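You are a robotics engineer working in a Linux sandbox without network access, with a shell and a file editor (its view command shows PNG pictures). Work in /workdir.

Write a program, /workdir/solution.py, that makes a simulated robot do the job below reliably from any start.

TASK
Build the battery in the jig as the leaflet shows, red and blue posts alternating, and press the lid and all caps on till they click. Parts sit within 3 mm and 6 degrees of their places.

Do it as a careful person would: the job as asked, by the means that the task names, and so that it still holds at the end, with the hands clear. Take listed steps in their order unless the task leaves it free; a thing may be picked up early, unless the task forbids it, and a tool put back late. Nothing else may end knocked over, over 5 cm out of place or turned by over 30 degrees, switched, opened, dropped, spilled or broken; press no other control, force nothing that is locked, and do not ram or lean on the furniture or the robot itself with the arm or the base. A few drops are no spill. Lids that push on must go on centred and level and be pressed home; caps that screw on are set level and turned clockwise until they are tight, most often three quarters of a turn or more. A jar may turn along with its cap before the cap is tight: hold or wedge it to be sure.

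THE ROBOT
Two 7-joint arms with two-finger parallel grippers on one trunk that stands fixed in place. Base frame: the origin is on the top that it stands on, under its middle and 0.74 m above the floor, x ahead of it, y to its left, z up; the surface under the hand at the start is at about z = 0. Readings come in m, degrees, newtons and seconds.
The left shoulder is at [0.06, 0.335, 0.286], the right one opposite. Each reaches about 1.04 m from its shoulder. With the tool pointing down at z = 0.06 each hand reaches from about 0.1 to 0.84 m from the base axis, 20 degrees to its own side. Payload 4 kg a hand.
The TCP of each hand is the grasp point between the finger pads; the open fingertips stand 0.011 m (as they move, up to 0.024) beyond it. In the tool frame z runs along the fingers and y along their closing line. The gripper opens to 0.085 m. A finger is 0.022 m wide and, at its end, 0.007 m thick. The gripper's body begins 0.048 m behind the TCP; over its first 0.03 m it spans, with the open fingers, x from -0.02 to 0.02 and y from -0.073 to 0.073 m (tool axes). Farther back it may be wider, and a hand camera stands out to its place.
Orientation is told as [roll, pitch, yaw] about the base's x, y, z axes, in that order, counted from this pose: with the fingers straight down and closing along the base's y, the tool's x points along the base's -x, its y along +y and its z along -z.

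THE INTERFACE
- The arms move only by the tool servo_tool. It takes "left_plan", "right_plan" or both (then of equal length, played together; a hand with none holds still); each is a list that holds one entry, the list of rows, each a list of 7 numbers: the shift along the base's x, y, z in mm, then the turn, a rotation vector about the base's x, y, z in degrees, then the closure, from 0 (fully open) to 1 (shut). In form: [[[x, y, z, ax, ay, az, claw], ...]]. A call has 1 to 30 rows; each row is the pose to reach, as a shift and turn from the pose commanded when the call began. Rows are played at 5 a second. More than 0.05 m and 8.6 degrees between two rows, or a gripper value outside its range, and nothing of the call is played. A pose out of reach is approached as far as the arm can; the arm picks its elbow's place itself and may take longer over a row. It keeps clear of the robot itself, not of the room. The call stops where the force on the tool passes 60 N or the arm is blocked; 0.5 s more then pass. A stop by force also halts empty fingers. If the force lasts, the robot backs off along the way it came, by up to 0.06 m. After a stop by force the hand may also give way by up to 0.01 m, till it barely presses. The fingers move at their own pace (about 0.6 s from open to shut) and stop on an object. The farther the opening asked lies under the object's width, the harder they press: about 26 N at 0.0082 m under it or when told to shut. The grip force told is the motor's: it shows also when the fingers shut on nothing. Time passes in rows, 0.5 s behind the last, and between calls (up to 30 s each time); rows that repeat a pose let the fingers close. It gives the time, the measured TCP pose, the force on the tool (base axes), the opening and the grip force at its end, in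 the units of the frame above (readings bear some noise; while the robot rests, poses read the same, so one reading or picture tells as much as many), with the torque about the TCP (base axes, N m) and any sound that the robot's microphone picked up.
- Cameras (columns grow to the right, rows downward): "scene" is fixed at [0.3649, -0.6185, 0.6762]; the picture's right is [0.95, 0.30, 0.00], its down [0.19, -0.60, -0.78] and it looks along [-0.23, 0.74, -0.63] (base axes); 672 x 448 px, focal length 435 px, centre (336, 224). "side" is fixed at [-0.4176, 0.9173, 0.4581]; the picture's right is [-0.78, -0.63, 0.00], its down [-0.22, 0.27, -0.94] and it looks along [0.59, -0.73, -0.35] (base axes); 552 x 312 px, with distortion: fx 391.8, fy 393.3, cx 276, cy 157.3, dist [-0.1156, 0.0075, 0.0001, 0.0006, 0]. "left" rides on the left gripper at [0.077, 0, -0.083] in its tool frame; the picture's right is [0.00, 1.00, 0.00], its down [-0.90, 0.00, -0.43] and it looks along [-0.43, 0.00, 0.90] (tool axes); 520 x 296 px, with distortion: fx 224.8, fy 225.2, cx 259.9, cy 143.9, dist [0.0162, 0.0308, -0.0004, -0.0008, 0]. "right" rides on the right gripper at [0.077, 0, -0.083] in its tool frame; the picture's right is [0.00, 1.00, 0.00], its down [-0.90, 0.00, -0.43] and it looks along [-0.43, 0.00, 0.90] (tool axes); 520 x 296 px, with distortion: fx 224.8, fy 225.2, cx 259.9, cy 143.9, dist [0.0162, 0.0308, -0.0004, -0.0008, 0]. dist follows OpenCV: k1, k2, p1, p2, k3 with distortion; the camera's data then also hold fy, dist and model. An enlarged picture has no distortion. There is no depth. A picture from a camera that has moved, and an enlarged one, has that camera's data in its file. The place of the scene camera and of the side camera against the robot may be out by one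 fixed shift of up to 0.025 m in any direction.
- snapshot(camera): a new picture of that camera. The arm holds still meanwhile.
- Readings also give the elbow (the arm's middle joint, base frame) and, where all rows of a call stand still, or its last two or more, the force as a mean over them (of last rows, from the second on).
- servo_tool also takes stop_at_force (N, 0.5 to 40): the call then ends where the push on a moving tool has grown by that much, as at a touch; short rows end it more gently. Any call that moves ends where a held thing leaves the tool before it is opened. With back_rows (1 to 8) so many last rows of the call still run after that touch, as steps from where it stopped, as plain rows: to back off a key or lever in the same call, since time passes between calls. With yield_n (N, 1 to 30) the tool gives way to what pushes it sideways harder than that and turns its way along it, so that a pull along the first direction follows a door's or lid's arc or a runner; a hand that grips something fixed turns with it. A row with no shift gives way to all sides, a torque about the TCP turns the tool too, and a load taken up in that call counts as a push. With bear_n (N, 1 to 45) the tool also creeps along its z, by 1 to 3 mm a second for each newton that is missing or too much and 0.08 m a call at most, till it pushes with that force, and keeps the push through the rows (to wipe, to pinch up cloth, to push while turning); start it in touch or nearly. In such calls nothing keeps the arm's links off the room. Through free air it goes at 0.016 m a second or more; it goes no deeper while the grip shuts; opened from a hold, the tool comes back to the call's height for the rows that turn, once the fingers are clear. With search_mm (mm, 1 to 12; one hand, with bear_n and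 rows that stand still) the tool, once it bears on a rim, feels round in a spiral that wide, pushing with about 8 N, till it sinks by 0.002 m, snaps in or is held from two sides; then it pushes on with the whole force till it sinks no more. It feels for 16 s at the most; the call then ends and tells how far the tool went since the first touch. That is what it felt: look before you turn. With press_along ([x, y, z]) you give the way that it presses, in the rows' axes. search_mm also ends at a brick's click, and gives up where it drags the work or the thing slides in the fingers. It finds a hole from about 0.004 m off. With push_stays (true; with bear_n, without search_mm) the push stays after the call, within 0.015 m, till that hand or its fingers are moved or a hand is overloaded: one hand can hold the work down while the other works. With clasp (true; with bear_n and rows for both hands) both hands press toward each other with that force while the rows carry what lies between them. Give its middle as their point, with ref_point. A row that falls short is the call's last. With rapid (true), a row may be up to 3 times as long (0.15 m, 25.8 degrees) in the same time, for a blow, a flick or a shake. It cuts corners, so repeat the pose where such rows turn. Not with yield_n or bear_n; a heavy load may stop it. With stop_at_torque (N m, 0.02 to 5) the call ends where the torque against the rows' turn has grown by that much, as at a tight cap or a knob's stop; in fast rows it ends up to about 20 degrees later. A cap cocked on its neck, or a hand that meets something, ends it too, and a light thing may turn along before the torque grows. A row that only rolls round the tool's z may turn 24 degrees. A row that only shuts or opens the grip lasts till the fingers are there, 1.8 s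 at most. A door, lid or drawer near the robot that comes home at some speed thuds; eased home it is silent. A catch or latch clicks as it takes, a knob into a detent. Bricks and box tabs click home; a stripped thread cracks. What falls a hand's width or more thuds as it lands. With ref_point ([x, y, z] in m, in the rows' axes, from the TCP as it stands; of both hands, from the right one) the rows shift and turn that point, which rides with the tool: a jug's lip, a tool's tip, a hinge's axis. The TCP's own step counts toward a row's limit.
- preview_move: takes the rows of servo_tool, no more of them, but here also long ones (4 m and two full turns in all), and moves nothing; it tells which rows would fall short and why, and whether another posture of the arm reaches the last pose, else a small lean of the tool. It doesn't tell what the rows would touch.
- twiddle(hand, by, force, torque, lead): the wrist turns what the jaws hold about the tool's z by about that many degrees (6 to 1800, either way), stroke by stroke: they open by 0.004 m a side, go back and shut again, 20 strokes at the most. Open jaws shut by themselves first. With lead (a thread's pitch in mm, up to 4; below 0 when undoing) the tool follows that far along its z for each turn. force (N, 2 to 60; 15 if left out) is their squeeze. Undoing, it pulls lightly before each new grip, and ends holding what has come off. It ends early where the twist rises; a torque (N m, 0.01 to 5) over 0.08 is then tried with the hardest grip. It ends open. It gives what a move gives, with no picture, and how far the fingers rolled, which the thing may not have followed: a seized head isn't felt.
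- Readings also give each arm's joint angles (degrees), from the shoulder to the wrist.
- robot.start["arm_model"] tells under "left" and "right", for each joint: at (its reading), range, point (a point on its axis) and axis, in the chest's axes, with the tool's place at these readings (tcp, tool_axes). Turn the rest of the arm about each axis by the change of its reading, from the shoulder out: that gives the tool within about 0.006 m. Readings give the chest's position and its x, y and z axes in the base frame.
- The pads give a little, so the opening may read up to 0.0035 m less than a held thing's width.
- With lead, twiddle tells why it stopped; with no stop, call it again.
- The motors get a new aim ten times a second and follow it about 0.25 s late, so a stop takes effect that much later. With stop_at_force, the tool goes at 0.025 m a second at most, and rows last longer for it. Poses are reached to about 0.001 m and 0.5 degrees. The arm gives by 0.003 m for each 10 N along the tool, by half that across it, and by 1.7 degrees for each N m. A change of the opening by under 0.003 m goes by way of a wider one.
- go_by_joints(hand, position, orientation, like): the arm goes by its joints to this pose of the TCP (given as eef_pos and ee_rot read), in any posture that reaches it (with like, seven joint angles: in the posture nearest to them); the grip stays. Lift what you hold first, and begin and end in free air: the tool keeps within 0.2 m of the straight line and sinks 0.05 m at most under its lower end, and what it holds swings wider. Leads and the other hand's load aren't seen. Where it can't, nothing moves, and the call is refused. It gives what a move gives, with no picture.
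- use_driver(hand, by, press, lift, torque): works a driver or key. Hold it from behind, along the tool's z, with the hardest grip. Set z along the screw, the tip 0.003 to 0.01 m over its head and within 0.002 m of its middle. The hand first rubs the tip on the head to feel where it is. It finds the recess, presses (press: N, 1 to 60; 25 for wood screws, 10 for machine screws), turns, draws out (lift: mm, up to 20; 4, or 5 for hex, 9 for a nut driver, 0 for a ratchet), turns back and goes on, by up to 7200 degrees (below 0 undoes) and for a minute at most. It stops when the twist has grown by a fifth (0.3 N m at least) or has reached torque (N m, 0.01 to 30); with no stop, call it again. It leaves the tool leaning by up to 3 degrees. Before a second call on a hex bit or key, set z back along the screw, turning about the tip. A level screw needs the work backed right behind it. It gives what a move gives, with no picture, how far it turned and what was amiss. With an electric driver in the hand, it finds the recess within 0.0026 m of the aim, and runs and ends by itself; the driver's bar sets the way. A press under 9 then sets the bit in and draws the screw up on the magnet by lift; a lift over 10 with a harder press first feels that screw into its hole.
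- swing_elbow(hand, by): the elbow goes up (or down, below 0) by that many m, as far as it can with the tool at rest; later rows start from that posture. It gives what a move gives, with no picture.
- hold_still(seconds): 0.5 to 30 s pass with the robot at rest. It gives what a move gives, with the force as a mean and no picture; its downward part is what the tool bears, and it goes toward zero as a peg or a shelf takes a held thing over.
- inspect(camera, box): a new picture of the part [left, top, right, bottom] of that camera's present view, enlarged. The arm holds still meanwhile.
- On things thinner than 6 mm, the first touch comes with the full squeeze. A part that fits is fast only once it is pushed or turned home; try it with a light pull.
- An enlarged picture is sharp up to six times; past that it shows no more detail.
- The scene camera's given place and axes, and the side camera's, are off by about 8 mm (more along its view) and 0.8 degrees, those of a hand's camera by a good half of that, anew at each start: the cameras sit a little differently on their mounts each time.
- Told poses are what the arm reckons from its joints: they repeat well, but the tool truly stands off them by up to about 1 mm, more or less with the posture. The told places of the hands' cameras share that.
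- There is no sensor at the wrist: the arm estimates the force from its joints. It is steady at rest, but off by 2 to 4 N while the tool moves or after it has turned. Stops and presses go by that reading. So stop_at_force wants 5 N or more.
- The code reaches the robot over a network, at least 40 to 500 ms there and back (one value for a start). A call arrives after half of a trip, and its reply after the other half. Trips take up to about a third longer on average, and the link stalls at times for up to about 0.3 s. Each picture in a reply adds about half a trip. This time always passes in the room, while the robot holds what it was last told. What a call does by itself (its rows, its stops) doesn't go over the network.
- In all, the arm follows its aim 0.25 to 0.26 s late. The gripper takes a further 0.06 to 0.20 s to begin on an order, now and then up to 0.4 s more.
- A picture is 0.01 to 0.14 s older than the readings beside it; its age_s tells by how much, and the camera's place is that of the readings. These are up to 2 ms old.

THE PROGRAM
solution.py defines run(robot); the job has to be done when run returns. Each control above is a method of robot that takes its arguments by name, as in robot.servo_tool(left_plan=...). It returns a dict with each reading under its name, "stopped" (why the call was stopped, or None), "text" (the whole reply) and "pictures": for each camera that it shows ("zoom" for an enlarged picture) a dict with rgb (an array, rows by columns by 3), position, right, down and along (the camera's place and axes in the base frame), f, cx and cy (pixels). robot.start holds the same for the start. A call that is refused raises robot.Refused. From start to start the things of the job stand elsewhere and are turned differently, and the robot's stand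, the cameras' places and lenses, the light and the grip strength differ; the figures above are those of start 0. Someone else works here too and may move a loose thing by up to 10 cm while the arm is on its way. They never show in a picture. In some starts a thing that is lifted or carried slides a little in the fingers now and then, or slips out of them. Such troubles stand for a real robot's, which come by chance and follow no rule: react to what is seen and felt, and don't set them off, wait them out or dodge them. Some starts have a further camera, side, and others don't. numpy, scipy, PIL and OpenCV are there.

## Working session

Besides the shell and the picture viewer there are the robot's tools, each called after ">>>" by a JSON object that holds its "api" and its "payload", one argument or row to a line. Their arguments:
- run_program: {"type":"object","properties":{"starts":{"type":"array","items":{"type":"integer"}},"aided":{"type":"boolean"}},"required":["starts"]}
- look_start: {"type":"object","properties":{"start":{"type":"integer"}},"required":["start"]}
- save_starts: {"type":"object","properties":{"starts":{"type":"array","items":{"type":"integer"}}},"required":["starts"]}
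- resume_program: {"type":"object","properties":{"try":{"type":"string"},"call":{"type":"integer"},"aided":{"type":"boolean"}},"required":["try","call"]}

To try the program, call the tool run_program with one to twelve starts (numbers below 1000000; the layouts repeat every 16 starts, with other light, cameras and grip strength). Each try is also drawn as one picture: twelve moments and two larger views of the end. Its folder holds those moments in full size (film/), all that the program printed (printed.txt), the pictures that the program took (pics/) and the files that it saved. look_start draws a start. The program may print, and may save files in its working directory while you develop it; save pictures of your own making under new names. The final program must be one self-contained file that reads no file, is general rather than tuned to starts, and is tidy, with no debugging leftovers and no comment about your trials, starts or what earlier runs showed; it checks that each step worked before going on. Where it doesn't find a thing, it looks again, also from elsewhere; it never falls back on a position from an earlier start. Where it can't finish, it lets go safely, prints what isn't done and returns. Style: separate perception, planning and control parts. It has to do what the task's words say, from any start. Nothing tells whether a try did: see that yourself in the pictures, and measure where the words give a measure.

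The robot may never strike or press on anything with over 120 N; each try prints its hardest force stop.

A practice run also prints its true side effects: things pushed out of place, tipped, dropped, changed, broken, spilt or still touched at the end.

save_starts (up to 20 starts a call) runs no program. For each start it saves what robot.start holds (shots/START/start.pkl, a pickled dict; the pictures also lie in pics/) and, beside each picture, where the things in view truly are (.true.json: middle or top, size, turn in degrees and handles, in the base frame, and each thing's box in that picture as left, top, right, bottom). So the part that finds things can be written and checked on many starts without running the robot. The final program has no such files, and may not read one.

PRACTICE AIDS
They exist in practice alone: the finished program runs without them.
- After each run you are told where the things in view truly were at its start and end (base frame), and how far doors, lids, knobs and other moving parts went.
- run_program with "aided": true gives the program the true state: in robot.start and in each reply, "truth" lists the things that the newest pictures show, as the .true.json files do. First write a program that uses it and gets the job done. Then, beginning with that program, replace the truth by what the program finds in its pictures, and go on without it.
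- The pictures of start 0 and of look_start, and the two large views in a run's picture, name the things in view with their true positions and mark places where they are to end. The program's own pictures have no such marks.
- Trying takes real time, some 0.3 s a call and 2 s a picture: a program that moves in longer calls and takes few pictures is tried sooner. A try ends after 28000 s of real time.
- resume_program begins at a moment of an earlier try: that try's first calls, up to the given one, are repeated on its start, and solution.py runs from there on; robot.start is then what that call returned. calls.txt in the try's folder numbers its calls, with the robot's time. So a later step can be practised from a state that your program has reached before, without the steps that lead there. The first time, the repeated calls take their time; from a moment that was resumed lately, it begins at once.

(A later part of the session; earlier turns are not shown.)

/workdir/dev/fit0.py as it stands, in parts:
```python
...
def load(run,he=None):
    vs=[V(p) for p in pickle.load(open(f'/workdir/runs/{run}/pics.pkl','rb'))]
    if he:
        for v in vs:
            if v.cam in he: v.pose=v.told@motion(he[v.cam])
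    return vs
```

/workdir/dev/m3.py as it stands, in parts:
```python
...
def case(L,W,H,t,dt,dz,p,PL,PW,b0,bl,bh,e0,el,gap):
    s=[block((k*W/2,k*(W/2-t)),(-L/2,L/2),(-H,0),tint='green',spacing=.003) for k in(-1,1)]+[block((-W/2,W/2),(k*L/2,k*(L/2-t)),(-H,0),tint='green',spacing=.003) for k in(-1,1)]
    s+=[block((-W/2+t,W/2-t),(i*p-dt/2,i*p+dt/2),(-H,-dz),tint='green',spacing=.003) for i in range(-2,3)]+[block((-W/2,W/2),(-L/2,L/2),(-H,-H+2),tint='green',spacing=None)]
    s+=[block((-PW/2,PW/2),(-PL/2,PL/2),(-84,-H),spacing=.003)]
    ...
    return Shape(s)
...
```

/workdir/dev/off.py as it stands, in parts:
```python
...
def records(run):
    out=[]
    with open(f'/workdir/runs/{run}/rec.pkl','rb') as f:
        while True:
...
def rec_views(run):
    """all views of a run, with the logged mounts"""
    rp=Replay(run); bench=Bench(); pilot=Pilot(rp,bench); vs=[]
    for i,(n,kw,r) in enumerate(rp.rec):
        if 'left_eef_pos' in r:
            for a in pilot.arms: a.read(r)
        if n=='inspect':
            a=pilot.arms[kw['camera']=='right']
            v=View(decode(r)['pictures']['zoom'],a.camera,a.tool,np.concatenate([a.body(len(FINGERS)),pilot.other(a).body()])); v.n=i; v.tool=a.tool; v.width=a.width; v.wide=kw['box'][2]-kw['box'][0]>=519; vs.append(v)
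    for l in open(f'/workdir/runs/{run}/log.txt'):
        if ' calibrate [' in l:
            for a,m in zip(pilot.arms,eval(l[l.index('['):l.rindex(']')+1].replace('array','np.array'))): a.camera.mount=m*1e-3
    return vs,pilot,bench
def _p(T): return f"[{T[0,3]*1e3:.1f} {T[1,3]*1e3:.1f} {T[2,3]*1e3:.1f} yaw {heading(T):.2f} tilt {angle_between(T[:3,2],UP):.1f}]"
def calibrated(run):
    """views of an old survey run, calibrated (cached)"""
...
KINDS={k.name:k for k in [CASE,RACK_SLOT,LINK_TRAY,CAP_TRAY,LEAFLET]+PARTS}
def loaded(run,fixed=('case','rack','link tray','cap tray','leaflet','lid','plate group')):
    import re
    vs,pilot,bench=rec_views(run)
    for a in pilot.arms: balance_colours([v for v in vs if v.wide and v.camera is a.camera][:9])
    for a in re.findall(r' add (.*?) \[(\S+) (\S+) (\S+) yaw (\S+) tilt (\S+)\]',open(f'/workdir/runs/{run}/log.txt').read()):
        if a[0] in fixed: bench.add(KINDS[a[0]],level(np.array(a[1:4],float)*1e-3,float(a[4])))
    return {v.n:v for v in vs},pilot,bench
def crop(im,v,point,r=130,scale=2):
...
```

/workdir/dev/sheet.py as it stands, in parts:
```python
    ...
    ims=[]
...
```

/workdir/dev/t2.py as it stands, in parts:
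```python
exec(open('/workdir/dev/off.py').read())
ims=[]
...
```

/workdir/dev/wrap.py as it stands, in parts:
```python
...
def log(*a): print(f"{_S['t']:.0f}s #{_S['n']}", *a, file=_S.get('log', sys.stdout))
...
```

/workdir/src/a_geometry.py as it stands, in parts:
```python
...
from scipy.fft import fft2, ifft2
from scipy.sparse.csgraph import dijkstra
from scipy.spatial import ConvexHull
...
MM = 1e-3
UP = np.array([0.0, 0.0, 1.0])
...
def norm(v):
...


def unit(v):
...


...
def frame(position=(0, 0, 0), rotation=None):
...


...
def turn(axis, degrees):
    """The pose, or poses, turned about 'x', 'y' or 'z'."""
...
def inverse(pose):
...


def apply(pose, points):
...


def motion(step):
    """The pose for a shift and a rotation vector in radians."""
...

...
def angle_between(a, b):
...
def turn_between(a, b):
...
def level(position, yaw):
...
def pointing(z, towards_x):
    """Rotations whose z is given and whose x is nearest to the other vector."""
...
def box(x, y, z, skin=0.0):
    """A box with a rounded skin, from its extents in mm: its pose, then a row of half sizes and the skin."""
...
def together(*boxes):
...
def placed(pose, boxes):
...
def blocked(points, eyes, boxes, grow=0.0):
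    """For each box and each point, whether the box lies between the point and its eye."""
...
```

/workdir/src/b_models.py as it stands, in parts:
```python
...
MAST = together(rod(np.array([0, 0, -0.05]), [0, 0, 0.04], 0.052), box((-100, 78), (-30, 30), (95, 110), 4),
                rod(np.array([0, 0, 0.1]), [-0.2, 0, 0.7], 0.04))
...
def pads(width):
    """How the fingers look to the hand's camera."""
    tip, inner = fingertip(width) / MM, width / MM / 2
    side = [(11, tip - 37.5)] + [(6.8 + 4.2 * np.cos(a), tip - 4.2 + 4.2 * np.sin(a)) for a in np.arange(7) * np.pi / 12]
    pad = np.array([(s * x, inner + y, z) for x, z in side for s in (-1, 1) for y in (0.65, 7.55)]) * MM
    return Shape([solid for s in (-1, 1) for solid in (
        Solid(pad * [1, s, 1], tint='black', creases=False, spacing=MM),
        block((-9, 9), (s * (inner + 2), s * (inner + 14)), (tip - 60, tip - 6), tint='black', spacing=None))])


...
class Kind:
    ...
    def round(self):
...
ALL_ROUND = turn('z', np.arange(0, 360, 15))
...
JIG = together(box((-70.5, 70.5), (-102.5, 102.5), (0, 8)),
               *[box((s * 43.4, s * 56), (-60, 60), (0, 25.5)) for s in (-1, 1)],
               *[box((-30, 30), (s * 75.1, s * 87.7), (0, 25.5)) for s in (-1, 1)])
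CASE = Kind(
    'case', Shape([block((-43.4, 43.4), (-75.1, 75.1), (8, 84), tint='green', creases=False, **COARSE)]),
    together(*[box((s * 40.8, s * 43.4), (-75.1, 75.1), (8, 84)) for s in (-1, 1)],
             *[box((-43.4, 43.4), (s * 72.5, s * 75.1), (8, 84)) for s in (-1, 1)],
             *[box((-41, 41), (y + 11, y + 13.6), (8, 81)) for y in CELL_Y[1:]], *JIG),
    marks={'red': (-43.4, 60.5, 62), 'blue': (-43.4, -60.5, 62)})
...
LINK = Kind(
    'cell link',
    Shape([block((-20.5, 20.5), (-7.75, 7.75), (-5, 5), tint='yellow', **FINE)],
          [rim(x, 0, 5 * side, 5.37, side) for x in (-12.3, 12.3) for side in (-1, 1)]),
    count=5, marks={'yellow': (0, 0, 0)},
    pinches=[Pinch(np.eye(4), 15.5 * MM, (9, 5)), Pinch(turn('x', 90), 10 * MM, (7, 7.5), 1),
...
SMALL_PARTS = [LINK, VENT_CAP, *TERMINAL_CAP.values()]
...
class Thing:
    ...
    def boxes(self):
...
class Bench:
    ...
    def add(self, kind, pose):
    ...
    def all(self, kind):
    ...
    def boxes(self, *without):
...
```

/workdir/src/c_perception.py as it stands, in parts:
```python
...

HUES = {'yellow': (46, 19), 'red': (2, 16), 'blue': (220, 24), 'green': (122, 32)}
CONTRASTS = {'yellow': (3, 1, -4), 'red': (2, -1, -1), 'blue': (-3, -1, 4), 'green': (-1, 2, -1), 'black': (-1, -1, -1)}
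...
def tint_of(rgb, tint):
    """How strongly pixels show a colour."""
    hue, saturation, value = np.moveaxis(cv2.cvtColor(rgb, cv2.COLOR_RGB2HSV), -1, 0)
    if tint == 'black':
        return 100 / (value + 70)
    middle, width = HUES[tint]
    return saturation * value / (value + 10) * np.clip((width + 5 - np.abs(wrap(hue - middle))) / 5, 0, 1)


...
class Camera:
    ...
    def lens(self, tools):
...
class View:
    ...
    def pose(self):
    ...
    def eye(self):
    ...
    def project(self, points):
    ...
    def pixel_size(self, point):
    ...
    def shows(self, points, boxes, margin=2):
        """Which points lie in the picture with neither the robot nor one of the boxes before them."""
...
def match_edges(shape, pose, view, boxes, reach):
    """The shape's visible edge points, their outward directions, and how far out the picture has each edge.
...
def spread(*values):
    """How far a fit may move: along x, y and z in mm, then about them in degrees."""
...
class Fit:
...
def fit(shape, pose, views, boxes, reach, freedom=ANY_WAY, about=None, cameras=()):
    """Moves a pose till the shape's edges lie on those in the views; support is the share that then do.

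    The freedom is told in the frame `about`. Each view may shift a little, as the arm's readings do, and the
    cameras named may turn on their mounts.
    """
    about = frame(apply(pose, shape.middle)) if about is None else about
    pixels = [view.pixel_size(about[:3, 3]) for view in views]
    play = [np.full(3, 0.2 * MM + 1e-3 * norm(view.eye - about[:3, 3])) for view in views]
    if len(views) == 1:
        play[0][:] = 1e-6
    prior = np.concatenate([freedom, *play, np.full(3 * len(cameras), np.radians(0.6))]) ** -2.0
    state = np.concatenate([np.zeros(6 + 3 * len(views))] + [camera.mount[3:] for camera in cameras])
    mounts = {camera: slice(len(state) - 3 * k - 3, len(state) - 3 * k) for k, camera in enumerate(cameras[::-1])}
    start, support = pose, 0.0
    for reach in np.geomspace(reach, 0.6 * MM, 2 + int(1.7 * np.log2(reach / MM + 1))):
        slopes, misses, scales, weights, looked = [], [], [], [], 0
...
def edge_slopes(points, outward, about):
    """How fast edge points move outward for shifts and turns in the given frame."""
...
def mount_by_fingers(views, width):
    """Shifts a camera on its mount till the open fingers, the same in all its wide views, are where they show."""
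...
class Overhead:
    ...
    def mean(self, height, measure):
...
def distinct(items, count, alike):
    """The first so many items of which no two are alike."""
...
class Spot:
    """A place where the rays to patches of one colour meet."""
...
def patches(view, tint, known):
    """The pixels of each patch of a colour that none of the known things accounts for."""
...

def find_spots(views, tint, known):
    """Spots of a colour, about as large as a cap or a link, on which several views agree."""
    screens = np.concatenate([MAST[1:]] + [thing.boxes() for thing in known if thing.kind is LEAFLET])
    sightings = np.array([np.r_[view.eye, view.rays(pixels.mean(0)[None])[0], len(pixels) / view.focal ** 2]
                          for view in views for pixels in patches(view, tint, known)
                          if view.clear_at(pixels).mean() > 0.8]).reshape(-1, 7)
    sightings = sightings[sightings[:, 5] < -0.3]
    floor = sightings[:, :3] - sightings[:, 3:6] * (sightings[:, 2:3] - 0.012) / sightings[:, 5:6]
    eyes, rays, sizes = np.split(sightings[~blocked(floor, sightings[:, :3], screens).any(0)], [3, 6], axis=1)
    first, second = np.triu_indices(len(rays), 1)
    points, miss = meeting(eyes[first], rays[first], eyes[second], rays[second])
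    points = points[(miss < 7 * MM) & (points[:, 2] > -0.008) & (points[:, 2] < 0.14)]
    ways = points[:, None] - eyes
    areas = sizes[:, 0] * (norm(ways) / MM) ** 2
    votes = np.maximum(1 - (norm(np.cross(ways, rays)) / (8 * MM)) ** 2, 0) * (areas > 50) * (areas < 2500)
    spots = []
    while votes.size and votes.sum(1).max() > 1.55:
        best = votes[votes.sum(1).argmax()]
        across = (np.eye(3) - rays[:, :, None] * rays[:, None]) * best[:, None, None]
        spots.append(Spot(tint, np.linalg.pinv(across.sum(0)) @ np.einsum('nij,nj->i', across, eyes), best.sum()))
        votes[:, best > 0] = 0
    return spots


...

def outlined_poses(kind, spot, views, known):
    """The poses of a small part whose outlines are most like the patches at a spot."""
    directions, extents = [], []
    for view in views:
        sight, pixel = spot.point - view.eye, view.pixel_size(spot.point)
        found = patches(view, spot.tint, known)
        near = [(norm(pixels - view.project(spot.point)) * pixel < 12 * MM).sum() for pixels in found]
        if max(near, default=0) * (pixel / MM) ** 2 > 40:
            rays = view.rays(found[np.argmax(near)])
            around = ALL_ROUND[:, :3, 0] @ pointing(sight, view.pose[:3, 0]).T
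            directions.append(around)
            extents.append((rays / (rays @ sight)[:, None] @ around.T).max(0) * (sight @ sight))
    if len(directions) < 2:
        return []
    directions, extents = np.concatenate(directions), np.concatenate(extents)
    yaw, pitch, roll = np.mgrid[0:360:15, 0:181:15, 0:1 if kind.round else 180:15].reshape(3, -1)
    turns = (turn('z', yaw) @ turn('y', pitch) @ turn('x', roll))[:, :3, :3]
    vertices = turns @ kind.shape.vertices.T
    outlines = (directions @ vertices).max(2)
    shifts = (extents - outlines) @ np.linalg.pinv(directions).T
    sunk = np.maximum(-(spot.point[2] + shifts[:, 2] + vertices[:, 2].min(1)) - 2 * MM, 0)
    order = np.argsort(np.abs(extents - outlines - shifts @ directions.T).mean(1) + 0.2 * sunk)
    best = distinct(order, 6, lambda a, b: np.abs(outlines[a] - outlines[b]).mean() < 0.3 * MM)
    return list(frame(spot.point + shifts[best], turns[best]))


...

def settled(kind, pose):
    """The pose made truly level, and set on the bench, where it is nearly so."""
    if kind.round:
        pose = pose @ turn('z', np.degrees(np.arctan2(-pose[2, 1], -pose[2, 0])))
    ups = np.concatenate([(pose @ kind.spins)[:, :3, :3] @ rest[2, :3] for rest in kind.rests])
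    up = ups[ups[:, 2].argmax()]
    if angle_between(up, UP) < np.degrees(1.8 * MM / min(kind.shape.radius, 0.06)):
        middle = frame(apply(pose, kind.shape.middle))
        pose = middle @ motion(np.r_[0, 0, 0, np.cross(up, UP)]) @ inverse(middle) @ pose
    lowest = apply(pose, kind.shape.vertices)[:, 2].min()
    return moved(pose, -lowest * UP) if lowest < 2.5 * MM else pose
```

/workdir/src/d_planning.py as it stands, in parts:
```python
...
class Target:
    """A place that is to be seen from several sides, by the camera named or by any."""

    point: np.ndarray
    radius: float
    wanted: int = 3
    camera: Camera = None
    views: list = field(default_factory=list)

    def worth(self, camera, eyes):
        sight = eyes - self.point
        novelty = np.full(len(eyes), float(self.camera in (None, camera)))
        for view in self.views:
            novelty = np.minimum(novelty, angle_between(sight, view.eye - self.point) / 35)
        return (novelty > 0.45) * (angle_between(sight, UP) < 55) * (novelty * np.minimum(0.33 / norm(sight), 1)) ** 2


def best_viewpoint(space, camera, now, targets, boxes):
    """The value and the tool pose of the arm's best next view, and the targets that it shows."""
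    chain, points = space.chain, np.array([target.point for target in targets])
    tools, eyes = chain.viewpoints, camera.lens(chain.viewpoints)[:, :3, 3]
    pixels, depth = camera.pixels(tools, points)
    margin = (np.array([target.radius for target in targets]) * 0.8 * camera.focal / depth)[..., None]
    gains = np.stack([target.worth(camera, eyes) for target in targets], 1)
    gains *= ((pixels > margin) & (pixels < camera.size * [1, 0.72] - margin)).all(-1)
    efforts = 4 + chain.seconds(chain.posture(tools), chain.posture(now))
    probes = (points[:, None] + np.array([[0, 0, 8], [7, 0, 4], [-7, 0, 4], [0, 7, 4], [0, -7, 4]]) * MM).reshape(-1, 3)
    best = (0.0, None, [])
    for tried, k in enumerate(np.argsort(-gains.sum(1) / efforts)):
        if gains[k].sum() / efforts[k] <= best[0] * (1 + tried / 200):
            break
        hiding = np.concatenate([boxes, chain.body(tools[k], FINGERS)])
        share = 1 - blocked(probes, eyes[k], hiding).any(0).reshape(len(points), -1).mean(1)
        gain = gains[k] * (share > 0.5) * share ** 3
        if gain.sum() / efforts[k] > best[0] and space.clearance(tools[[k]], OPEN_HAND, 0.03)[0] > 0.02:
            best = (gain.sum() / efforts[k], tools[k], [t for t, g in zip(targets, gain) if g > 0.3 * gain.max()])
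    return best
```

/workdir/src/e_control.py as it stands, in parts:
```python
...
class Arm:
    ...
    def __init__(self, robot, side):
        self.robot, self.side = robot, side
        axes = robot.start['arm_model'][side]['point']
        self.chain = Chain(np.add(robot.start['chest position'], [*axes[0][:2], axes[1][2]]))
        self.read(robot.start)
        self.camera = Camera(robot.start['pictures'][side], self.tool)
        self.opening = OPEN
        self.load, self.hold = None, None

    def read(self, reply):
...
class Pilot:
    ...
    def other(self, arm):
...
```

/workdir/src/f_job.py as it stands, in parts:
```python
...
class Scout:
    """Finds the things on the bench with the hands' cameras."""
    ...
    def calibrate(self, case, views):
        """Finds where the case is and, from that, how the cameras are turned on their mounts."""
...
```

View /workdir/dev/b.png

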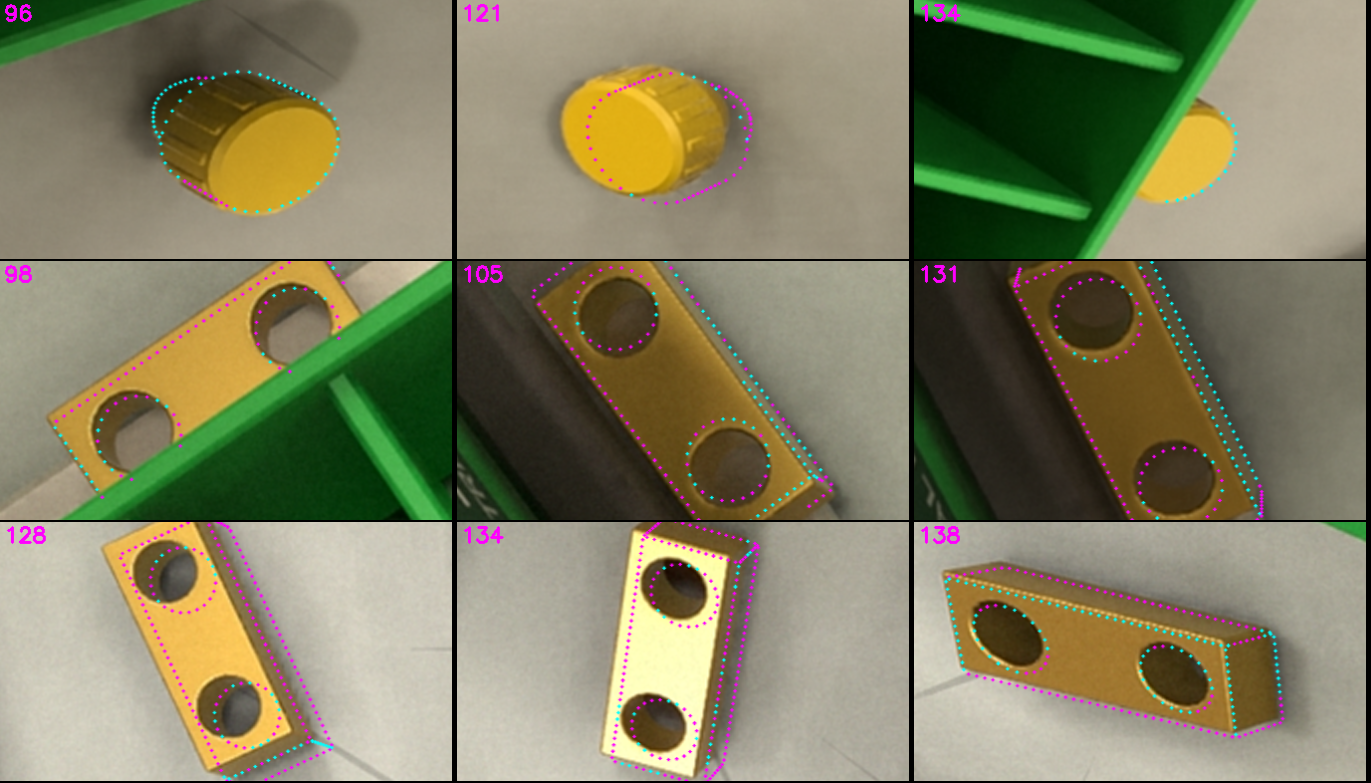

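```bash
cd /workdir && cat > dev/t3.py <<'E'
exec(open('/workdir/dev/off.py').read())
import re
for st in (1,2,3,5,7,9,10,14):
    run=f'012_start{st}'; vs,pilot,bench=loaded(run); L=open(f'runs/{run}/log.txt').read(); R=records(run)
    obs=[]; k=0; P0=[]
    truth=np.array([t['centre'] for r in R for t in r[2].get('truth') or []])
    for ns,name,*p,sup in re.findall(r'views (\[.*?\]) (.*?) \[(\S+) (\S+) (\S+) yaw (\S+) tilt (\S+)\] (\S+)',L):
        p=np.array(p,float)
        if float(sup)<.8 or 8<p[4]<172 or (p[4]>90 and 'link' not in name): continue
        kind=KINDS[name]; pose=level(p[:3]*1e-3,p[3]); tr=truth[norm(truth-pose[:3,3]).argmin()]
        if norm(tr-pose[:3,3])>.006: continue
        for n in eval(ns):
            v=vs[n]
            if v.camera is not pilot.arms[1].camera: continue
            A=frame(pose[:3,3],pointing(pose[:3,3]-v.eye,v.pose[:3,0]))
            f=fit(kind.shape,pose,[v],bench.boxes(),.004,spread(5,5,.01,.01,.01,.01),A)
            if f.support>.75: obs.append((k,v,A,f.pose[:3,3]-tr,[r for r in R[:n] if 'right_joint angles' in r[2]][-1][2]['right_joint angles']))
        k+=1
    am=R[0][2]['arm_model']['right']
    def jac(q,X):
        T=np.eye(4); J=[]
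        for a,p,d in zip(am['axis'],am['point'],np.radians(np.array(q)-am['at'])):
            p=np.array(p)+[0,0,.2858]; J.append(np.cross(T[:3,:3]@a,X-apply(T,p))); T=T@frame(p)@motion(np.r_[0,0,0,np.array(a)*d])@frame(-p)
        return np.array(J)
    rows=[];y=[]
    for i,v,A,d,q in obs:
        X=A[:3,3]; loc=apply(inverse(v.pose),X); Jq=jac(q,X)
        for o in A[:3,:2].T:
            r2=(loc[:2]**2).sum()/loc[2]**2; ff=o@v.pose[:3,:2]@loc[:2]
            rows.append(np.r_[edge_slopes(X[None],o[None],v.tool)[0],ff,ff*r2,Jq@o]); y.append(d@o)
    J=np.array(rows); y=np.array(y); out=f'{st} n{len(y)} raw {y.std()*1e3:.2f}'
    for name,c in (('rot',[3,4,5]),('+f',[3,4,5,6]),('+t',[0,1,2,3,4,5]),('+q',[3,4,5,8,9,10,11,12,13])):
        x=np.linalg.lstsq(J[:,c],y,rcond=None)[0]; out+=f' | {name} {np.sqrt(np.mean((y-J[:,c]@x)**2))*1e3:.2f} {(x*1e3).round(1)}'
    print(re.sub(' +',' ',out))
E
python3 dev/t3.py
```

```text
1 n38 raw 1.69 | rot 1.46 [-1.5 -2.7 6.1] | +f 0.64 [-3.3 -6.5 5.8 12.8] | +t 0.58 [ 1.3 -1.3 -3. -7.3 -5.8 4.6] | +q 0.43 [-3.3 0.9 5. -2. -7. -5.6 5.2 1.7 0.4]
2 n40 raw 1.13 | rot 1.06 [1.3 1.6 1.5] | +f 0.46 [ 0.6 -1. 1.3 9. ] | +t 0.41 [ 0.4 0.2 -2.9 1.3 2.5 1.4] | +q 0.52 [-1.3 1.5 5.6 -3.2 0.4 -7. -3.9 2.9 6. ]
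3 n46 raw 1.03 | rot 0.94 [ 2.1 1.8 -1.6] | +f 0.68 [ 1.4 0.2 -1.9 6.7] | +t 0.62 [ 0.1 0.8 -1.7 3.9 3.7 -1.2] | +q 0.51 [ 0.9 -0.1 0.9 -3.4 -5.8 -4.5 0.7 1.9 2.6]
5 n54 raw 0.93 | rot 0.90 [0.5 2.9 0.5] | +f 0.48 [3. 0.4 1.1 9.8] | +t 0.49 [ 1.1 -0.1 -2.4 2.5 0.2 0.9] | +q 0.60 [ 2.2 2.2 0.5 -5.7 0. -5.2 -4. 0.7 6.4]
7 n42 raw 1.45 | rot 1.29 [2.1 4. 1.9] | +f 0.78 [-0.6 1.4 1.2 10.5] | +t 0.74 [ 2.5 1.5 -1.7 4.3 -6.3 4.3] | +q 0.73 [ -0.4 2. 0.2 -13.2 2.9 -12. -3.7 0.5 6.2]
9 n40 raw 0.98 | rot 0.90 [2.5 2.2 1. ] | +f 0.42 [ 2.3 -0.2 0.9 8.1] | +t 0.37 [ 0.6 -0.4 -2.3 1.4 2. 0.6] | +q 0.51 [ 1.2 2.8 -1.9 -23.5 0.1 -23.3 -3.9 2. 6.3]
10 n36 raw 0.93 | rot 0.79 [2.4 0.6 2.1] | +f 0.51 [3.3 0.3 2.4 5.6] | +t 0.43 [ 0.9 -0.3 -2. 3. 0.3 2.3] | +q 0.59 [ 2.7 2.1 5.9 -1.5 1.4 -3.8 -3.2 2.6 4.4]
14 n26 raw 1.12 | rot 0.98 [ 4.1 -2. 2.3] | +f 0.96 [ 2.9 -3.3 1.9 4. ] | +t 0.75 [ 2.9 -2. -2.1 -5.1 -15. 0.8] | +q 0.68 [ 5.7 -4.4 0.2 -18. -4.1 -16.3 4.8 -0.1 -4. ]
```

```bash
cd /workdir && python3 - <<'E'
p='src/b_models.py'; s=open(p).read()
s=s.replace("side = [(11, tip - 37.5)] + [(6.8 + 4.2","side = [(10.8, tip - 37)] + [(6.6 + 4.2").replace("for y in (0.65, 7.55)","for y in (-0.1, 6.7)")
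open(p,'w').write(s)
p='src/d_planning.py'; s=open(p).read()
s=s.replace('''seen from several sides, by the camera named or by any."""''','''seen from several sides; a camera that is named is to be turned well between views."""''')
s=s.replace('''            novelty = np.minimum(novelty, angle_between(sight, view.eye - self.point) / 35)
''','''            novelty = np.minimum(novelty, turn_between(lenses, view.pose) / 110 if self.camera
                                 else angle_between(sight, view.eye - self.point) / 35)
''').replace("def worth(self, camera, eyes):\n        sight = eyes - self.point\n        novelty = np.full(len(eyes)","def worth(self, camera, lenses):\n        sight = lenses[:, :3, 3] - self.point\n        novelty = np.full(len(lenses)")
s=s.replace("tools, eyes = chain.viewpoints, camera.lens(chain.viewpoints)[:, :3, 3]","tools, lenses = chain.viewpoints, camera.lens(chain.viewpoints)").replace("target.worth(camera, eyes)","target.worth(camera, lenses)").replace("probes, eyes[k]","probes, lenses[k, :3, 3]")
s=s.replace("gain = gains[k] * (share > 0.5) * share ** 3","gain = gains[k] * (share > 0.7) * share ** 5")
open(p,'w').write(s)
p='dev/off.py'; s=open(p).read()
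s=s.replace("    return {v.n:v for v in vs},pilot,bench","""    if run.startswith('012'):
        fn=f'/workdir/runs/{run}/cal.pkl'; case=bench.all(CASE)[0]
        if not os.path.exists(fn):
            R=records(run)
            for a in pilot.arms: mount_by_fingers([v for v in vs if v.wide and v.camera is a.camera][:9],vs[0].width)
            Scout(pilot,bench).calibrate(case,[v for v in vs if R[v.n][1]['box'][2]-R[v.n][1]['box'][0]>190]); print(_p(case.pose))
            pickle.dump((case.pose,[a.camera.mount for a in pilot.arms]),open(fn,'wb'))
        case.pose,ms=pickle.load(open(fn,'rb'))
        for a,m in zip(pilot.arms,ms): a.camera.mount=m
    return {v.n:v for v in vs},pilot,bench""")
open(p,'w').write(s)
E
python3 dev/t3.py | sed 's/| +q.*//'
```

```text
[199.8 -0.2 -1.3 yaw -0.27 tilt 0.0]
1 n38 raw 1.38 | rot 0.82 [-2.2 -4.5 7.8] | +f 0.63 [-2.9 -6.1 7.6 5.2] | +t 0.59 [-0.1 -0.9 -1.3 -5.8 -2.3 6.8] 
[199.7 150.1 -1.0 yaw -0.09 tilt 0.0]
2 n40 raw 0.71 | rot 0.62 [0.9 1.1 2. ] | +f 0.49 [0.7 0.1 2. 3.5] | +t 0.42 [-1. 0.1 -1.2 1.2 5.6 1.8] 
[200.4 -99.9 -0.9 yaw 0.11 tilt 0.0]
3 n46 raw 0.79 | rot 0.74 [ 1.1 -0.7 -1.6] | +f 0.74 [ 1.1 -0.7 -1.6 0.1] | +t 0.62 [-1.3 1. -0.1 4. 5.8 -1. ] 
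[199.9 -100.6 -1.1 yaw 0.07 tilt 0.0]
5 n52 raw 0.60 | rot 0.53 [2.2 0.4 1.5] | +f 0.48 [ 2.9 -0.4 1.7 3. ] | +t 0.48 [-0.1 -0.2 -0.8 2.2 2.1 1.4] 
[199.6 -199.3 -0.9 yaw -0.08 tilt 0.0]
7 n40 raw 1.01 | rot 0.86 [0.8 1.9 2.8] | +f 0.78 [-0.1 1. 2.5 3.6] | +t 0.72 [ 1.1 1.4 -0.1 3.9 -3.9 4.7] 
[199.7 -99.6 -0.8 yaw -0.02 tilt 0.0]
9 n38 raw 0.56 | rot 0.40 [ 2.3 -0.1 1.8] | +f 0.40 [ 2.3 -0.3 1.8 0.8] | +t 0.36 [-0.5 -0.4 -0.4 1. 3.1 1. ] 
[200.0 -200.0 -1.3 yaw -0.05 tilt 0.0]
10 n36 raw 0.72 | rot 0.47 [2.5 0.7 2.7] | +f 0.43 [ 2.2 0.7 2.6 -1.8] | +t 0.43 [-0.4 0.2 0.5 2.7 1.3 2.6] 
[200.5 -100.4 -1.2 yaw -0.14 tilt 0.0]
14 n24 raw 0.98 | rot 0.80 [ 1.9 -4.9 3.5] | +f 0.79 [ 2.8 -4. 3.7 -2.8] | +t 0.71 [ 1.5 -1.4 -0.2 -2.9 -12.5 2.8] 
```

```bash
cd /workdir && python3 - <<'E'
p='src/c_perception.py'; s=open(p).read()
s=s.replace("'yellow': (46, 19)","'yellow': (48, 21)")
s=s.replace("    return saturation * value / (value + 10) * np.clip(","    glare = np.maximum(value / 180, 1) ** 2\n    return saturation * glare * value / (value + 10) * np.clip(")
s=s.replace("0.2 * MM + 1e-3 * norm(","0.2 * MM + 2e-3 * norm(")
a=s.index("def outlined_poses("); b=s.index("def settled(")
s=s[:a]+'''def outline(view, spot, known, boxes):
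    """Rows of a direction across the line of sight and how far the patch at the spot reaches that way."""
    sight, pixel = spot.point - view.eye, view.pixel_size(spot.point)
    found = patches(view, spot.tint, known)
    near = [(norm(pixels - view.project(spot.point)) * pixel < 14 * MM).sum() for pixels in found]
    if max(near, default=0) * (pixel / MM) ** 2 < 40:
        return np.zeros((0, 4))
    rays = view.rays(found[np.argmax(near)])
    points = rays * (sight @ sight / (rays @ sight))[:, None] - sight
    directions = ALL_ROUND[:, :3, 0] @ pointing(sight, view.pose[:3, 0]).T
    farthest = points[(points @ directions.T).argmax(0)]
    free = view.shows(spot.point + farthest + 3 * MM * directions - 0.02 * unit(sight), boxes)
    return np.c_[directions, (farthest * directions).sum(1)][free]


def outlined_poses(kind, point, outlines):
    """The poses of a small part that explain its outlines best; each of them may be shifted a little."""
    directions, extents = np.split(np.concatenate(outlines), [3], axis=1)
    slopes = np.c_[directions, block_diag(*[rows[:, :3] for rows in outlines])]
    solver = np.linalg.solve(slopes.T @ slopes + np.diag([0.01] * 3 + [1.0] * 3 * len(outlines)), slopes.T)
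    yaw, pitch, roll = np.mgrid[0:360:15, 0:181:15, 0:1 if kind.round else 180:15].reshape(3, -1)
    turns = (turn('z', yaw) @ turn('y', pitch) @ turn('x', roll))[:, :3, :3]
    vertices = turns @ kind.shape.vertices.T
    misses = extents.T - (directions @ vertices).max(2)
    shifts = misses @ solver.T
    sunk = np.maximum(-(point[2] + shifts[:, 2] + vertices[:, 2].min(1)) - 3 * MM, 0)
    order = np.argsort(np.abs(misses - shifts @ slopes.T).mean(1) + 0.2 * sunk)
    best = distinct(order[:300], 4, lambda a, b: np.abs(misses[a] - misses[b]).mean() < 0.3 * MM)
    return list(frame(point + shifts[best], turns[best]))


def find_small(kinds, spot, views, known, boxes):
    """The kind of small part that fits the close views of a spot best, and its fit."""
    nearby = [other for other in find_spots(views, spot.tint, known) if norm(other.point - spot.point) < 0.02]
    spot = max(nearby + [spot], key=lambda other: other.votes)
    outlines = [rows for view in views if len(rows := outline(view, spot, known, boxes)) > 8]
    choices = list(itertools.combinations(outlines, 2)) + [outlines] * (len(outlines) > 2)
    return max(((kind, fit(kind.shape, pose, views, boxes, 3 * MM))
                for kind in kinds for choice in choices for pose in outlined_poses(kind, spot.point, choice)),
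               key=lambda found: found[1].support, default=(None, Fit(None, 0.0)))


'''+s[b:]
s=s.replace('''"""Spots of a colour, about as large as a cap or a link, on which several views agree."""''','''"""Spots of a colour, about as large as a cap or a link; those on which most views agree come first."""''')
s=s.replace('''    eyes, rays, sizes = np.split(sightings[~blocked(floor, sightings[:, :3], screens).any(0)], [3, 6], axis=1)
''','''    free = ~blocked(floor, sightings[:, :3], screens).any(0)
    eyes, rays, sizes = np.split(sightings[free], [3, 6], axis=1)
''').replace("points = points[(miss < 7 * MM) & (points[:, 2] > -0.008) & (points[:, 2] < 0.14)]","points = np.r_[points[(miss < 7 * MM) & (points[:, 2] > -0.008) & (points[:, 2] < 0.14)], floor[free]]")
s=s.replace('''votes.sum(1).max() > 1.55:
        best = votes[votes.sum(1).argmax()]
        across = (np.eye(3) - rays[:, :, None] * rays[:, None]) * best[:, None, None]
        spots.append(Spot(tint, np.linalg.pinv(across.sum(0)) @ np.einsum('nij,nj->i', across, eyes), best.sum()))
        votes[:, best > 0] = 0
''','''votes.sum(1).max() > least:
        k = votes.sum(1).argmax()
        across = (np.eye(3) - rays[:, :, None] * rays[:, None]) * votes[k, :, None, None]
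        pull = np.linalg.solve(across.sum(0) + 0.01 * np.eye(3), np.einsum('nij,nj->i', across, ways[k]))
        spots.append(Spot(tint, points[k] - pull, votes[k].sum()))
        votes[:, votes[k] > 0] = 0
''').replace("def find_spots(views, tint, known):","def find_spots(views, tint, known, least=1.55):")
open(p,'w').write(s)
p='src/a_geometry.py'; s=open(p).read()
s=s.replace("from scipy.sparse","from scipy.linalg import block_diag\nfrom scipy.sparse")
open(p,'w').write(s)
E
cat > dev/t4.py <<'E'
exec(open('/workdir/dev/off.py').read())
import re
for st in map(int,sys.argv[1:]):
    run=f'012_start{st}'; vs,pilot,bench=loaded(run); L=open(f'runs/{run}/log.txt').read(); R=records(run)
    truth=[t for r in R for t in r[2].get('truth') or []]; t0=time.time(); S=[]
    for tint,p,ns in re.findall(r'find_small (\w+) \[(.*?)\] views (\[.*?\])',L):
        spot=Spot(tint,np.array(p.split(),float)*1e-3,4); views=[vs[n] for n in eval(ns)]
        kind,f=find_small([k for k in SMALL_PARTS if tint in k.marks],spot,views,bench.things,bench.boxes())
        tr=min(truth,key=lambda t:norm(t['centre']-spot.point))
        if kind is None: print('  none',tr); continue
        P=settled(kind,f.pose); bench.add(kind,P); e=(P[:3,3]-tr['centre'])*1e3; tilt=angle_between(P[:3,2],UP); tt=tr['tilt']; S.append(f.support)
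        if f.support<.8 or abs(e).max()>2 or min(abs(tilt-tt),abs(180-tilt-tt) if kind is LINK else 99)>3: print('  ',tr['name'],tr['centre'],tt,'->',kind.name,e.round(1),round(tilt),round(f.support,2),ns)
    print(st,round(time.time()-t0),round(min(S),2))
E
(python3 dev/t4.py 1 2 3 5 > /tmp/o1 & python3 dev/t4.py 7 9 10 14; wait; cat /tmp/o1)
cat > dev/t2.py <<'E'
exec(open('/workdir/dev/off.py').read())
for st in (0,5,7,13):
    os.remove(f'runs/011_start{st}/cal.pkl')
    vs,pilot,bench=calibrated(f'011_start{st}'); Z=[v for v in vs if not v.wide]; P=bench.things[0].pose
    for name,B in (('all',JIG),('top',together(box((-46,46),(-78,78),(0,30))))):
        B=np.concatenate([MAST,placed(P,B)])
        f=fit(CASE.shape,P,Z,B,.003,spread(30,30,10,.05,.05,20),cameras=[a.camera for a in pilot.arms])
        E=[match_edges(CASE.shape,fit(CASE.shape,f.pose,[v],B,.003,spread(3,3,.01,.01,.01,.01)).pose,v,B,.002) for v in Z]; pts=apply(inverse(f.pose),np.concatenate([e[0] for e in E])); m=np.concatenate([e[2] for e in E])*1e3
        print(st,name,_p(f.pose),[round(float(np.nanmedian(m[s])),2) for s in ((pts[:,2]>.083)&(abs(pts[:,1])<.07),(pts[:,2]>.083)&(abs(pts[:,0])<.04),(pts[:,2]<.08)&(pts[:,2]>.01),pts[:,2]<.009) if s.any()])
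E
python3 dev/t2.py
```

```text
0 all [200.4 199.5 -1.6 yaw -0.14 tilt 0.0] [0.04, 0.06, -0.11, -0.08]
0 top [200.3 199.3 -1.4 yaw -0.08 tilt 0.0] [0.01, 0.06, -0.08]
5 all [198.7 -100.7 -2.1 yaw -0.01 tilt 0.1] [-0.0, 0.05, -0.12, -0.08]
5 top [198.7 -100.6 -2.1 yaw 0.03 tilt 0.0] [0.0, 0.05, -0.13]
7 all [200.4 -200.0 -2.0 yaw 0.10 tilt 0.0] [-0.03, 0.03, -0.14, -0.0]
7 top [200.4 -199.9 -2.0 yaw 0.10 tilt 0.0] [-0.02, 0.02, -0.16]
13 all [199.1 -100.8 -1.8 yaw -0.25 tilt 0.0] [0.01, 0.02, -0.13, -0.11]
13 top [199.2 -100.8 -1.7 yaw -0.22 tilt 0.0] [0.0, 0.03, -0.15]Traceback (most recent call last):
  File "/workdir/dev/t4.py", line 8, in <module>
    kind,f=find_small([k for k in SMALL_PARTS if tint in k.marks],spot,views,bench.things,bench.boxes())
           ~~~~~~~~~~^^^^^^^^^^^^^^^^^^^^^^^^^^^^^^^^^^^^^^^^^^^^^^^^^^^^^^^^^^^^^^^^^^^^^^^^^^^^^^^^^^^
  File "/workdir/src/c_perception.py", line 440, in find_small
    return max(((kind, fit(kind.shape, pose, views, boxes, 3 * MM))
                for kind in kinds for choice in choices for pose in outlined_poses(kind, spot.point, choice)),
               key=lambda found: found[1].support, default=(None, Fit(None, 0.0)))
  File "/workdir/src/c_perception.py", line 441, in <genexpr>
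    for kind in kinds for choice in choices for pose in outlined_poses(kind, spot.point, choice)),
                                                        ~~~~~~~~~~~~~~^^^^^^^^^^^^^^^^^^^^^^^^^^
  File "/workdir/src/c_perception.py", line 431, in outlined_poses
    return list(frame(point + shifts[best], turns[best]))
                      ~~~~~~^~~~~~~~~~~~~~
ValueError: operands could not be broadcast together with shapes (3,) (4,9) 
Traceback (most recent call last):
  File "/workdir/dev/t4.py", line 8, in <module>
    kind,f=find_small([k for k in SMALL_PARTS if tint in k.marks],spot,views,bench.things,bench.boxes())
           ~~~~~~~~~~^^^^^^^^^^^^^^^^^^^^^^^^^^^^^^^^^^^^^^^^^^^^^^^^^^^^^^^^^^^^^^^^^^^^^^^^^^^^^^^^^^^
  File "/workdir/src/c_perception.py", line 440, in find_small
    return max(((kind, fit(kind.shape, pose, views, boxes, 3 * MM))
  File "/workdir/src/c_perception.py", line 441, in <genexpr>
    for kind in kinds for choice in choices for pose in outlined_poses(kind, spot.point, choice)),
                                                        ~~~~~~~~~~~~~~^^^^^^^^^^^^^^^^^^^^^^^^^^
  File "/workdir/src/c_perception.py", line 431, in outlined_poses
    return list(frame(point + shifts[best], turns[best]))
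                      ~~~~~~^~~~~~~~~~~~~~
ValueError: operands could not be broadcast together with shapes (3,) (4,9) 
```

```bash
cd /workdir && sed -i 's/frame(point + shifts\[best\], turns/frame(point + shifts[best, :3], turns/' src/c_perception.py && sed -i 's/(8, 84)/(8, 82)/g; s/(8, 81))/(8, 80))/' src/b_models.py && rm runs/01*/cal.pkl && (python3 dev/t4.py 1 2 3 5 > /tmp/o1 & python3 dev/t4.py 7 9 10 14; wait; cat /tmp/o1)
```

```text
[199.6 -199.4 0.3 yaw -0.11 tilt 0.0]
   cell link [0.202, -0.491, 0.005] 0 -> vent cap [-24.7  30.4   5.7] 101 0.82 [71, 79, 96]
   cell link [0.19, -0.576, 0.005] 0 -> vent cap [ 53.9 -86.3   6. ] 0 0.98 [74, 82, 89]
   vent cap [0.102, -0.416, 0.011] 0 -> red terminal cap [ 18.2 -39.5  14. ] 0 0.98 [76, 84, 100]
   vent cap [0.048, -0.691, 0.011] 0 -> blue terminal cap [ 0.1 77.1 -2.5] 0 0.98 [92, 120, 125]
7 23 0.82
[199.6 -99.6 0.7 yaw -0.01 tilt 0.0]
   cell link [0.042, -0.127, 0.005] 0 -> vent cap [44.  52.6  6. ] 0 0.97 [119, 125, 146]
   vent cap [0.024, -0.461, 0.011] 0 -> vent cap [  79.4 -170.1    0. ] 0 0.98 [106, 111, 129]
   battery lid [0.348, -0.52, 0.02] 0 -> red terminal cap [-165.1    7.7   -8.4] 23 0.93 [107, 112, 130]
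   vent cap [0.139, -0.307, 0.017] 0 -> blue terminal cap [ 47.8 -65.4  -8.5] 0 1.0 [77, 93, 108]
9 23 0.93
[200.0 -200.0 0.1 yaw -0.02 tilt 0.0]
   vent cap [0.322, -0.324, 0.011] 0 -> vent cap [ 18.5 -50.5   0. ] 0 0.98 [73, 81, 89]
   vent cap [0.089, -0.267, 0.011] 180 -> vent cap [-87.3   8.8   0. ] 0 1.0 [98, 124, 136]
   cell link [0.012, -0.63, 0.005] 0 -> red terminal cap [ 23.2 -46.7   3.5] 0 0.98 [105, 110, 115]
   cell link [0.241, -0.483, 0.005] 0 -> blue terminal cap [60.  52.6  3.5] 0 0.97 [76, 84, 92]
10 23 0.95
[200.6 -100.3 0.2 yaw -0.10 tilt 0.0]
   cell link [0.134, -0.066, 0.013] 0 -> cell link [ 0.4  0.  -2.8] 173 0.91 [98, 105, 131]
   vent cap [0.302, -0.151, 0.011] 0 -> vent cap [  8.2 -50.    0. ] 0 0.98 [73, 89, 106]
   cell link [0.307, -0.257, 0.013] 24 -> vent cap [ 82.9 -78.4  -2. ] 0 0.96 [74, 80, 90]
   cell link [0.087, -0.585, 0.005] 0 -> red terminal cap [-42.3 113.8   3.5] 0 0.98 [117, 122, 140]
   cell link [0.369, -0.478, 0.005] 0 -> blue terminal cap [-19.8  79.    3.5] 0 0.95 [76, 82, 91]
14 22 0.85
[199.9 -0.1 0.2 yaw -0.26 tilt 0.0]
   cell link [0.197, -0.311, 0.005] 0 -> cell link [-2.2  0.3  0. ] 180 0.95 [73, 83, 112]
   vent cap [0.03, -0.463, 0.011] 0 -> vent cap [2.1 1.9 0. ] 0 1.0 [118, 123, 148]
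   battery lid [0.27, -0.335, 0.02] 0 -> vent cap [108.  -47.5  -9. ] 0 0.98 [105, 114, 127]
   cell link [0.479, -0.245, 0.005] 0 -> vent cap [-59.   48.9   6. ] 0 0.98 [79, 102, 107]
   vent cap [0.03, -0.463, 0.011] 0 -> red terminal cap [156.9 -10.9  -2.5] 0 0.98 [108, 119, 124]
   vent cap [0.163, -0.132, 0.014] 152 -> blue terminal cap [52.5 12.9 -5.5] 0 0.92 [80, 89, 97]
1 22 0.91
[199.7 150.1 0.4 yaw -0.08 tilt 0.0]
   vent cap [0.201, -0.13, 0.009] 90 -> vent cap [ -8.7 -46.1   2. ] 0 0.98 [73, 87, 108]
   cell link [0.008, -0.261, 0.005] 0 -> vent cap [  2.4 108.9   6. ] 0 0.97 [91, 122, 143]
   cell link [0.008, -0.261, 0.005] 0 -> cell link [-2.8 -2.2  0. ] 180 1.0 [93, 119, 123]
   cell link [0.31, -0.282, 0.005] 0 -> red terminal cap [-98.1 -43.    3.5] 0 0.99 [95, 115, 126]
   vent cap [0.313, 0.115, 0.011] 180 -> blue terminal cap [  3.  -88.   -2.5] 0 0.93 [80, 96, 104]
2 22 0.9
[200.2 -99.9 0.4 yaw 0.13 tilt 0.0]
   cell link [0.289, 0.054, 0.005] 0 -> vent cap [  27.7 -184.1    6. ] 0 0.98 [79, 114, 120]
   cell link [0.016, -0.223, 0.005] 0 -> cell link [ 0.  -2.1  0. ] 0 0.99 [73, 125, 141]
   vent cap [0.019, -0.566, 0.011] 0 -> vent cap [ 3.1 89.5  0. ] 0 1.0 [95, 102, 148]
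   vent cap [0.086, -0.193, 0.011] 0 -> red terminal cap [ 64.6 -23.9  -2.5] 0 0.99 [80, 89, 129]
   vent cap [0.019, -0.566, 0.011] 0 -> blue terminal cap [ 97.9 -16.8  -2.5] 0 0.99 [97, 103, 108]
3 25 0.84
[199.8 -100.4 0.4 yaw 0.09 tilt 0.0]
   cell link [0.037, -0.587, 0.005] 0 -> vent cap [38.5 99.2 12.2] 0 0.96 [90, 106, 111]
   cell link [0.217, -0.469, 0.005] 0 -> vent cap [ 36.4 -69.1   6. ] 0 0.95 [68, 91, 116]
   cell link [0.225, -0.353, 0.005] 0 -> red terminal cap [-81.6  73.5   8.5] 0 0.96 [69, 75, 96]
   cell link [0.065, -0.154, 0.005] 0 -> blue terminal cap [109.1 -72.9   4.5] 90 0.95 [76, 97, 144]
5 23 0.95
```

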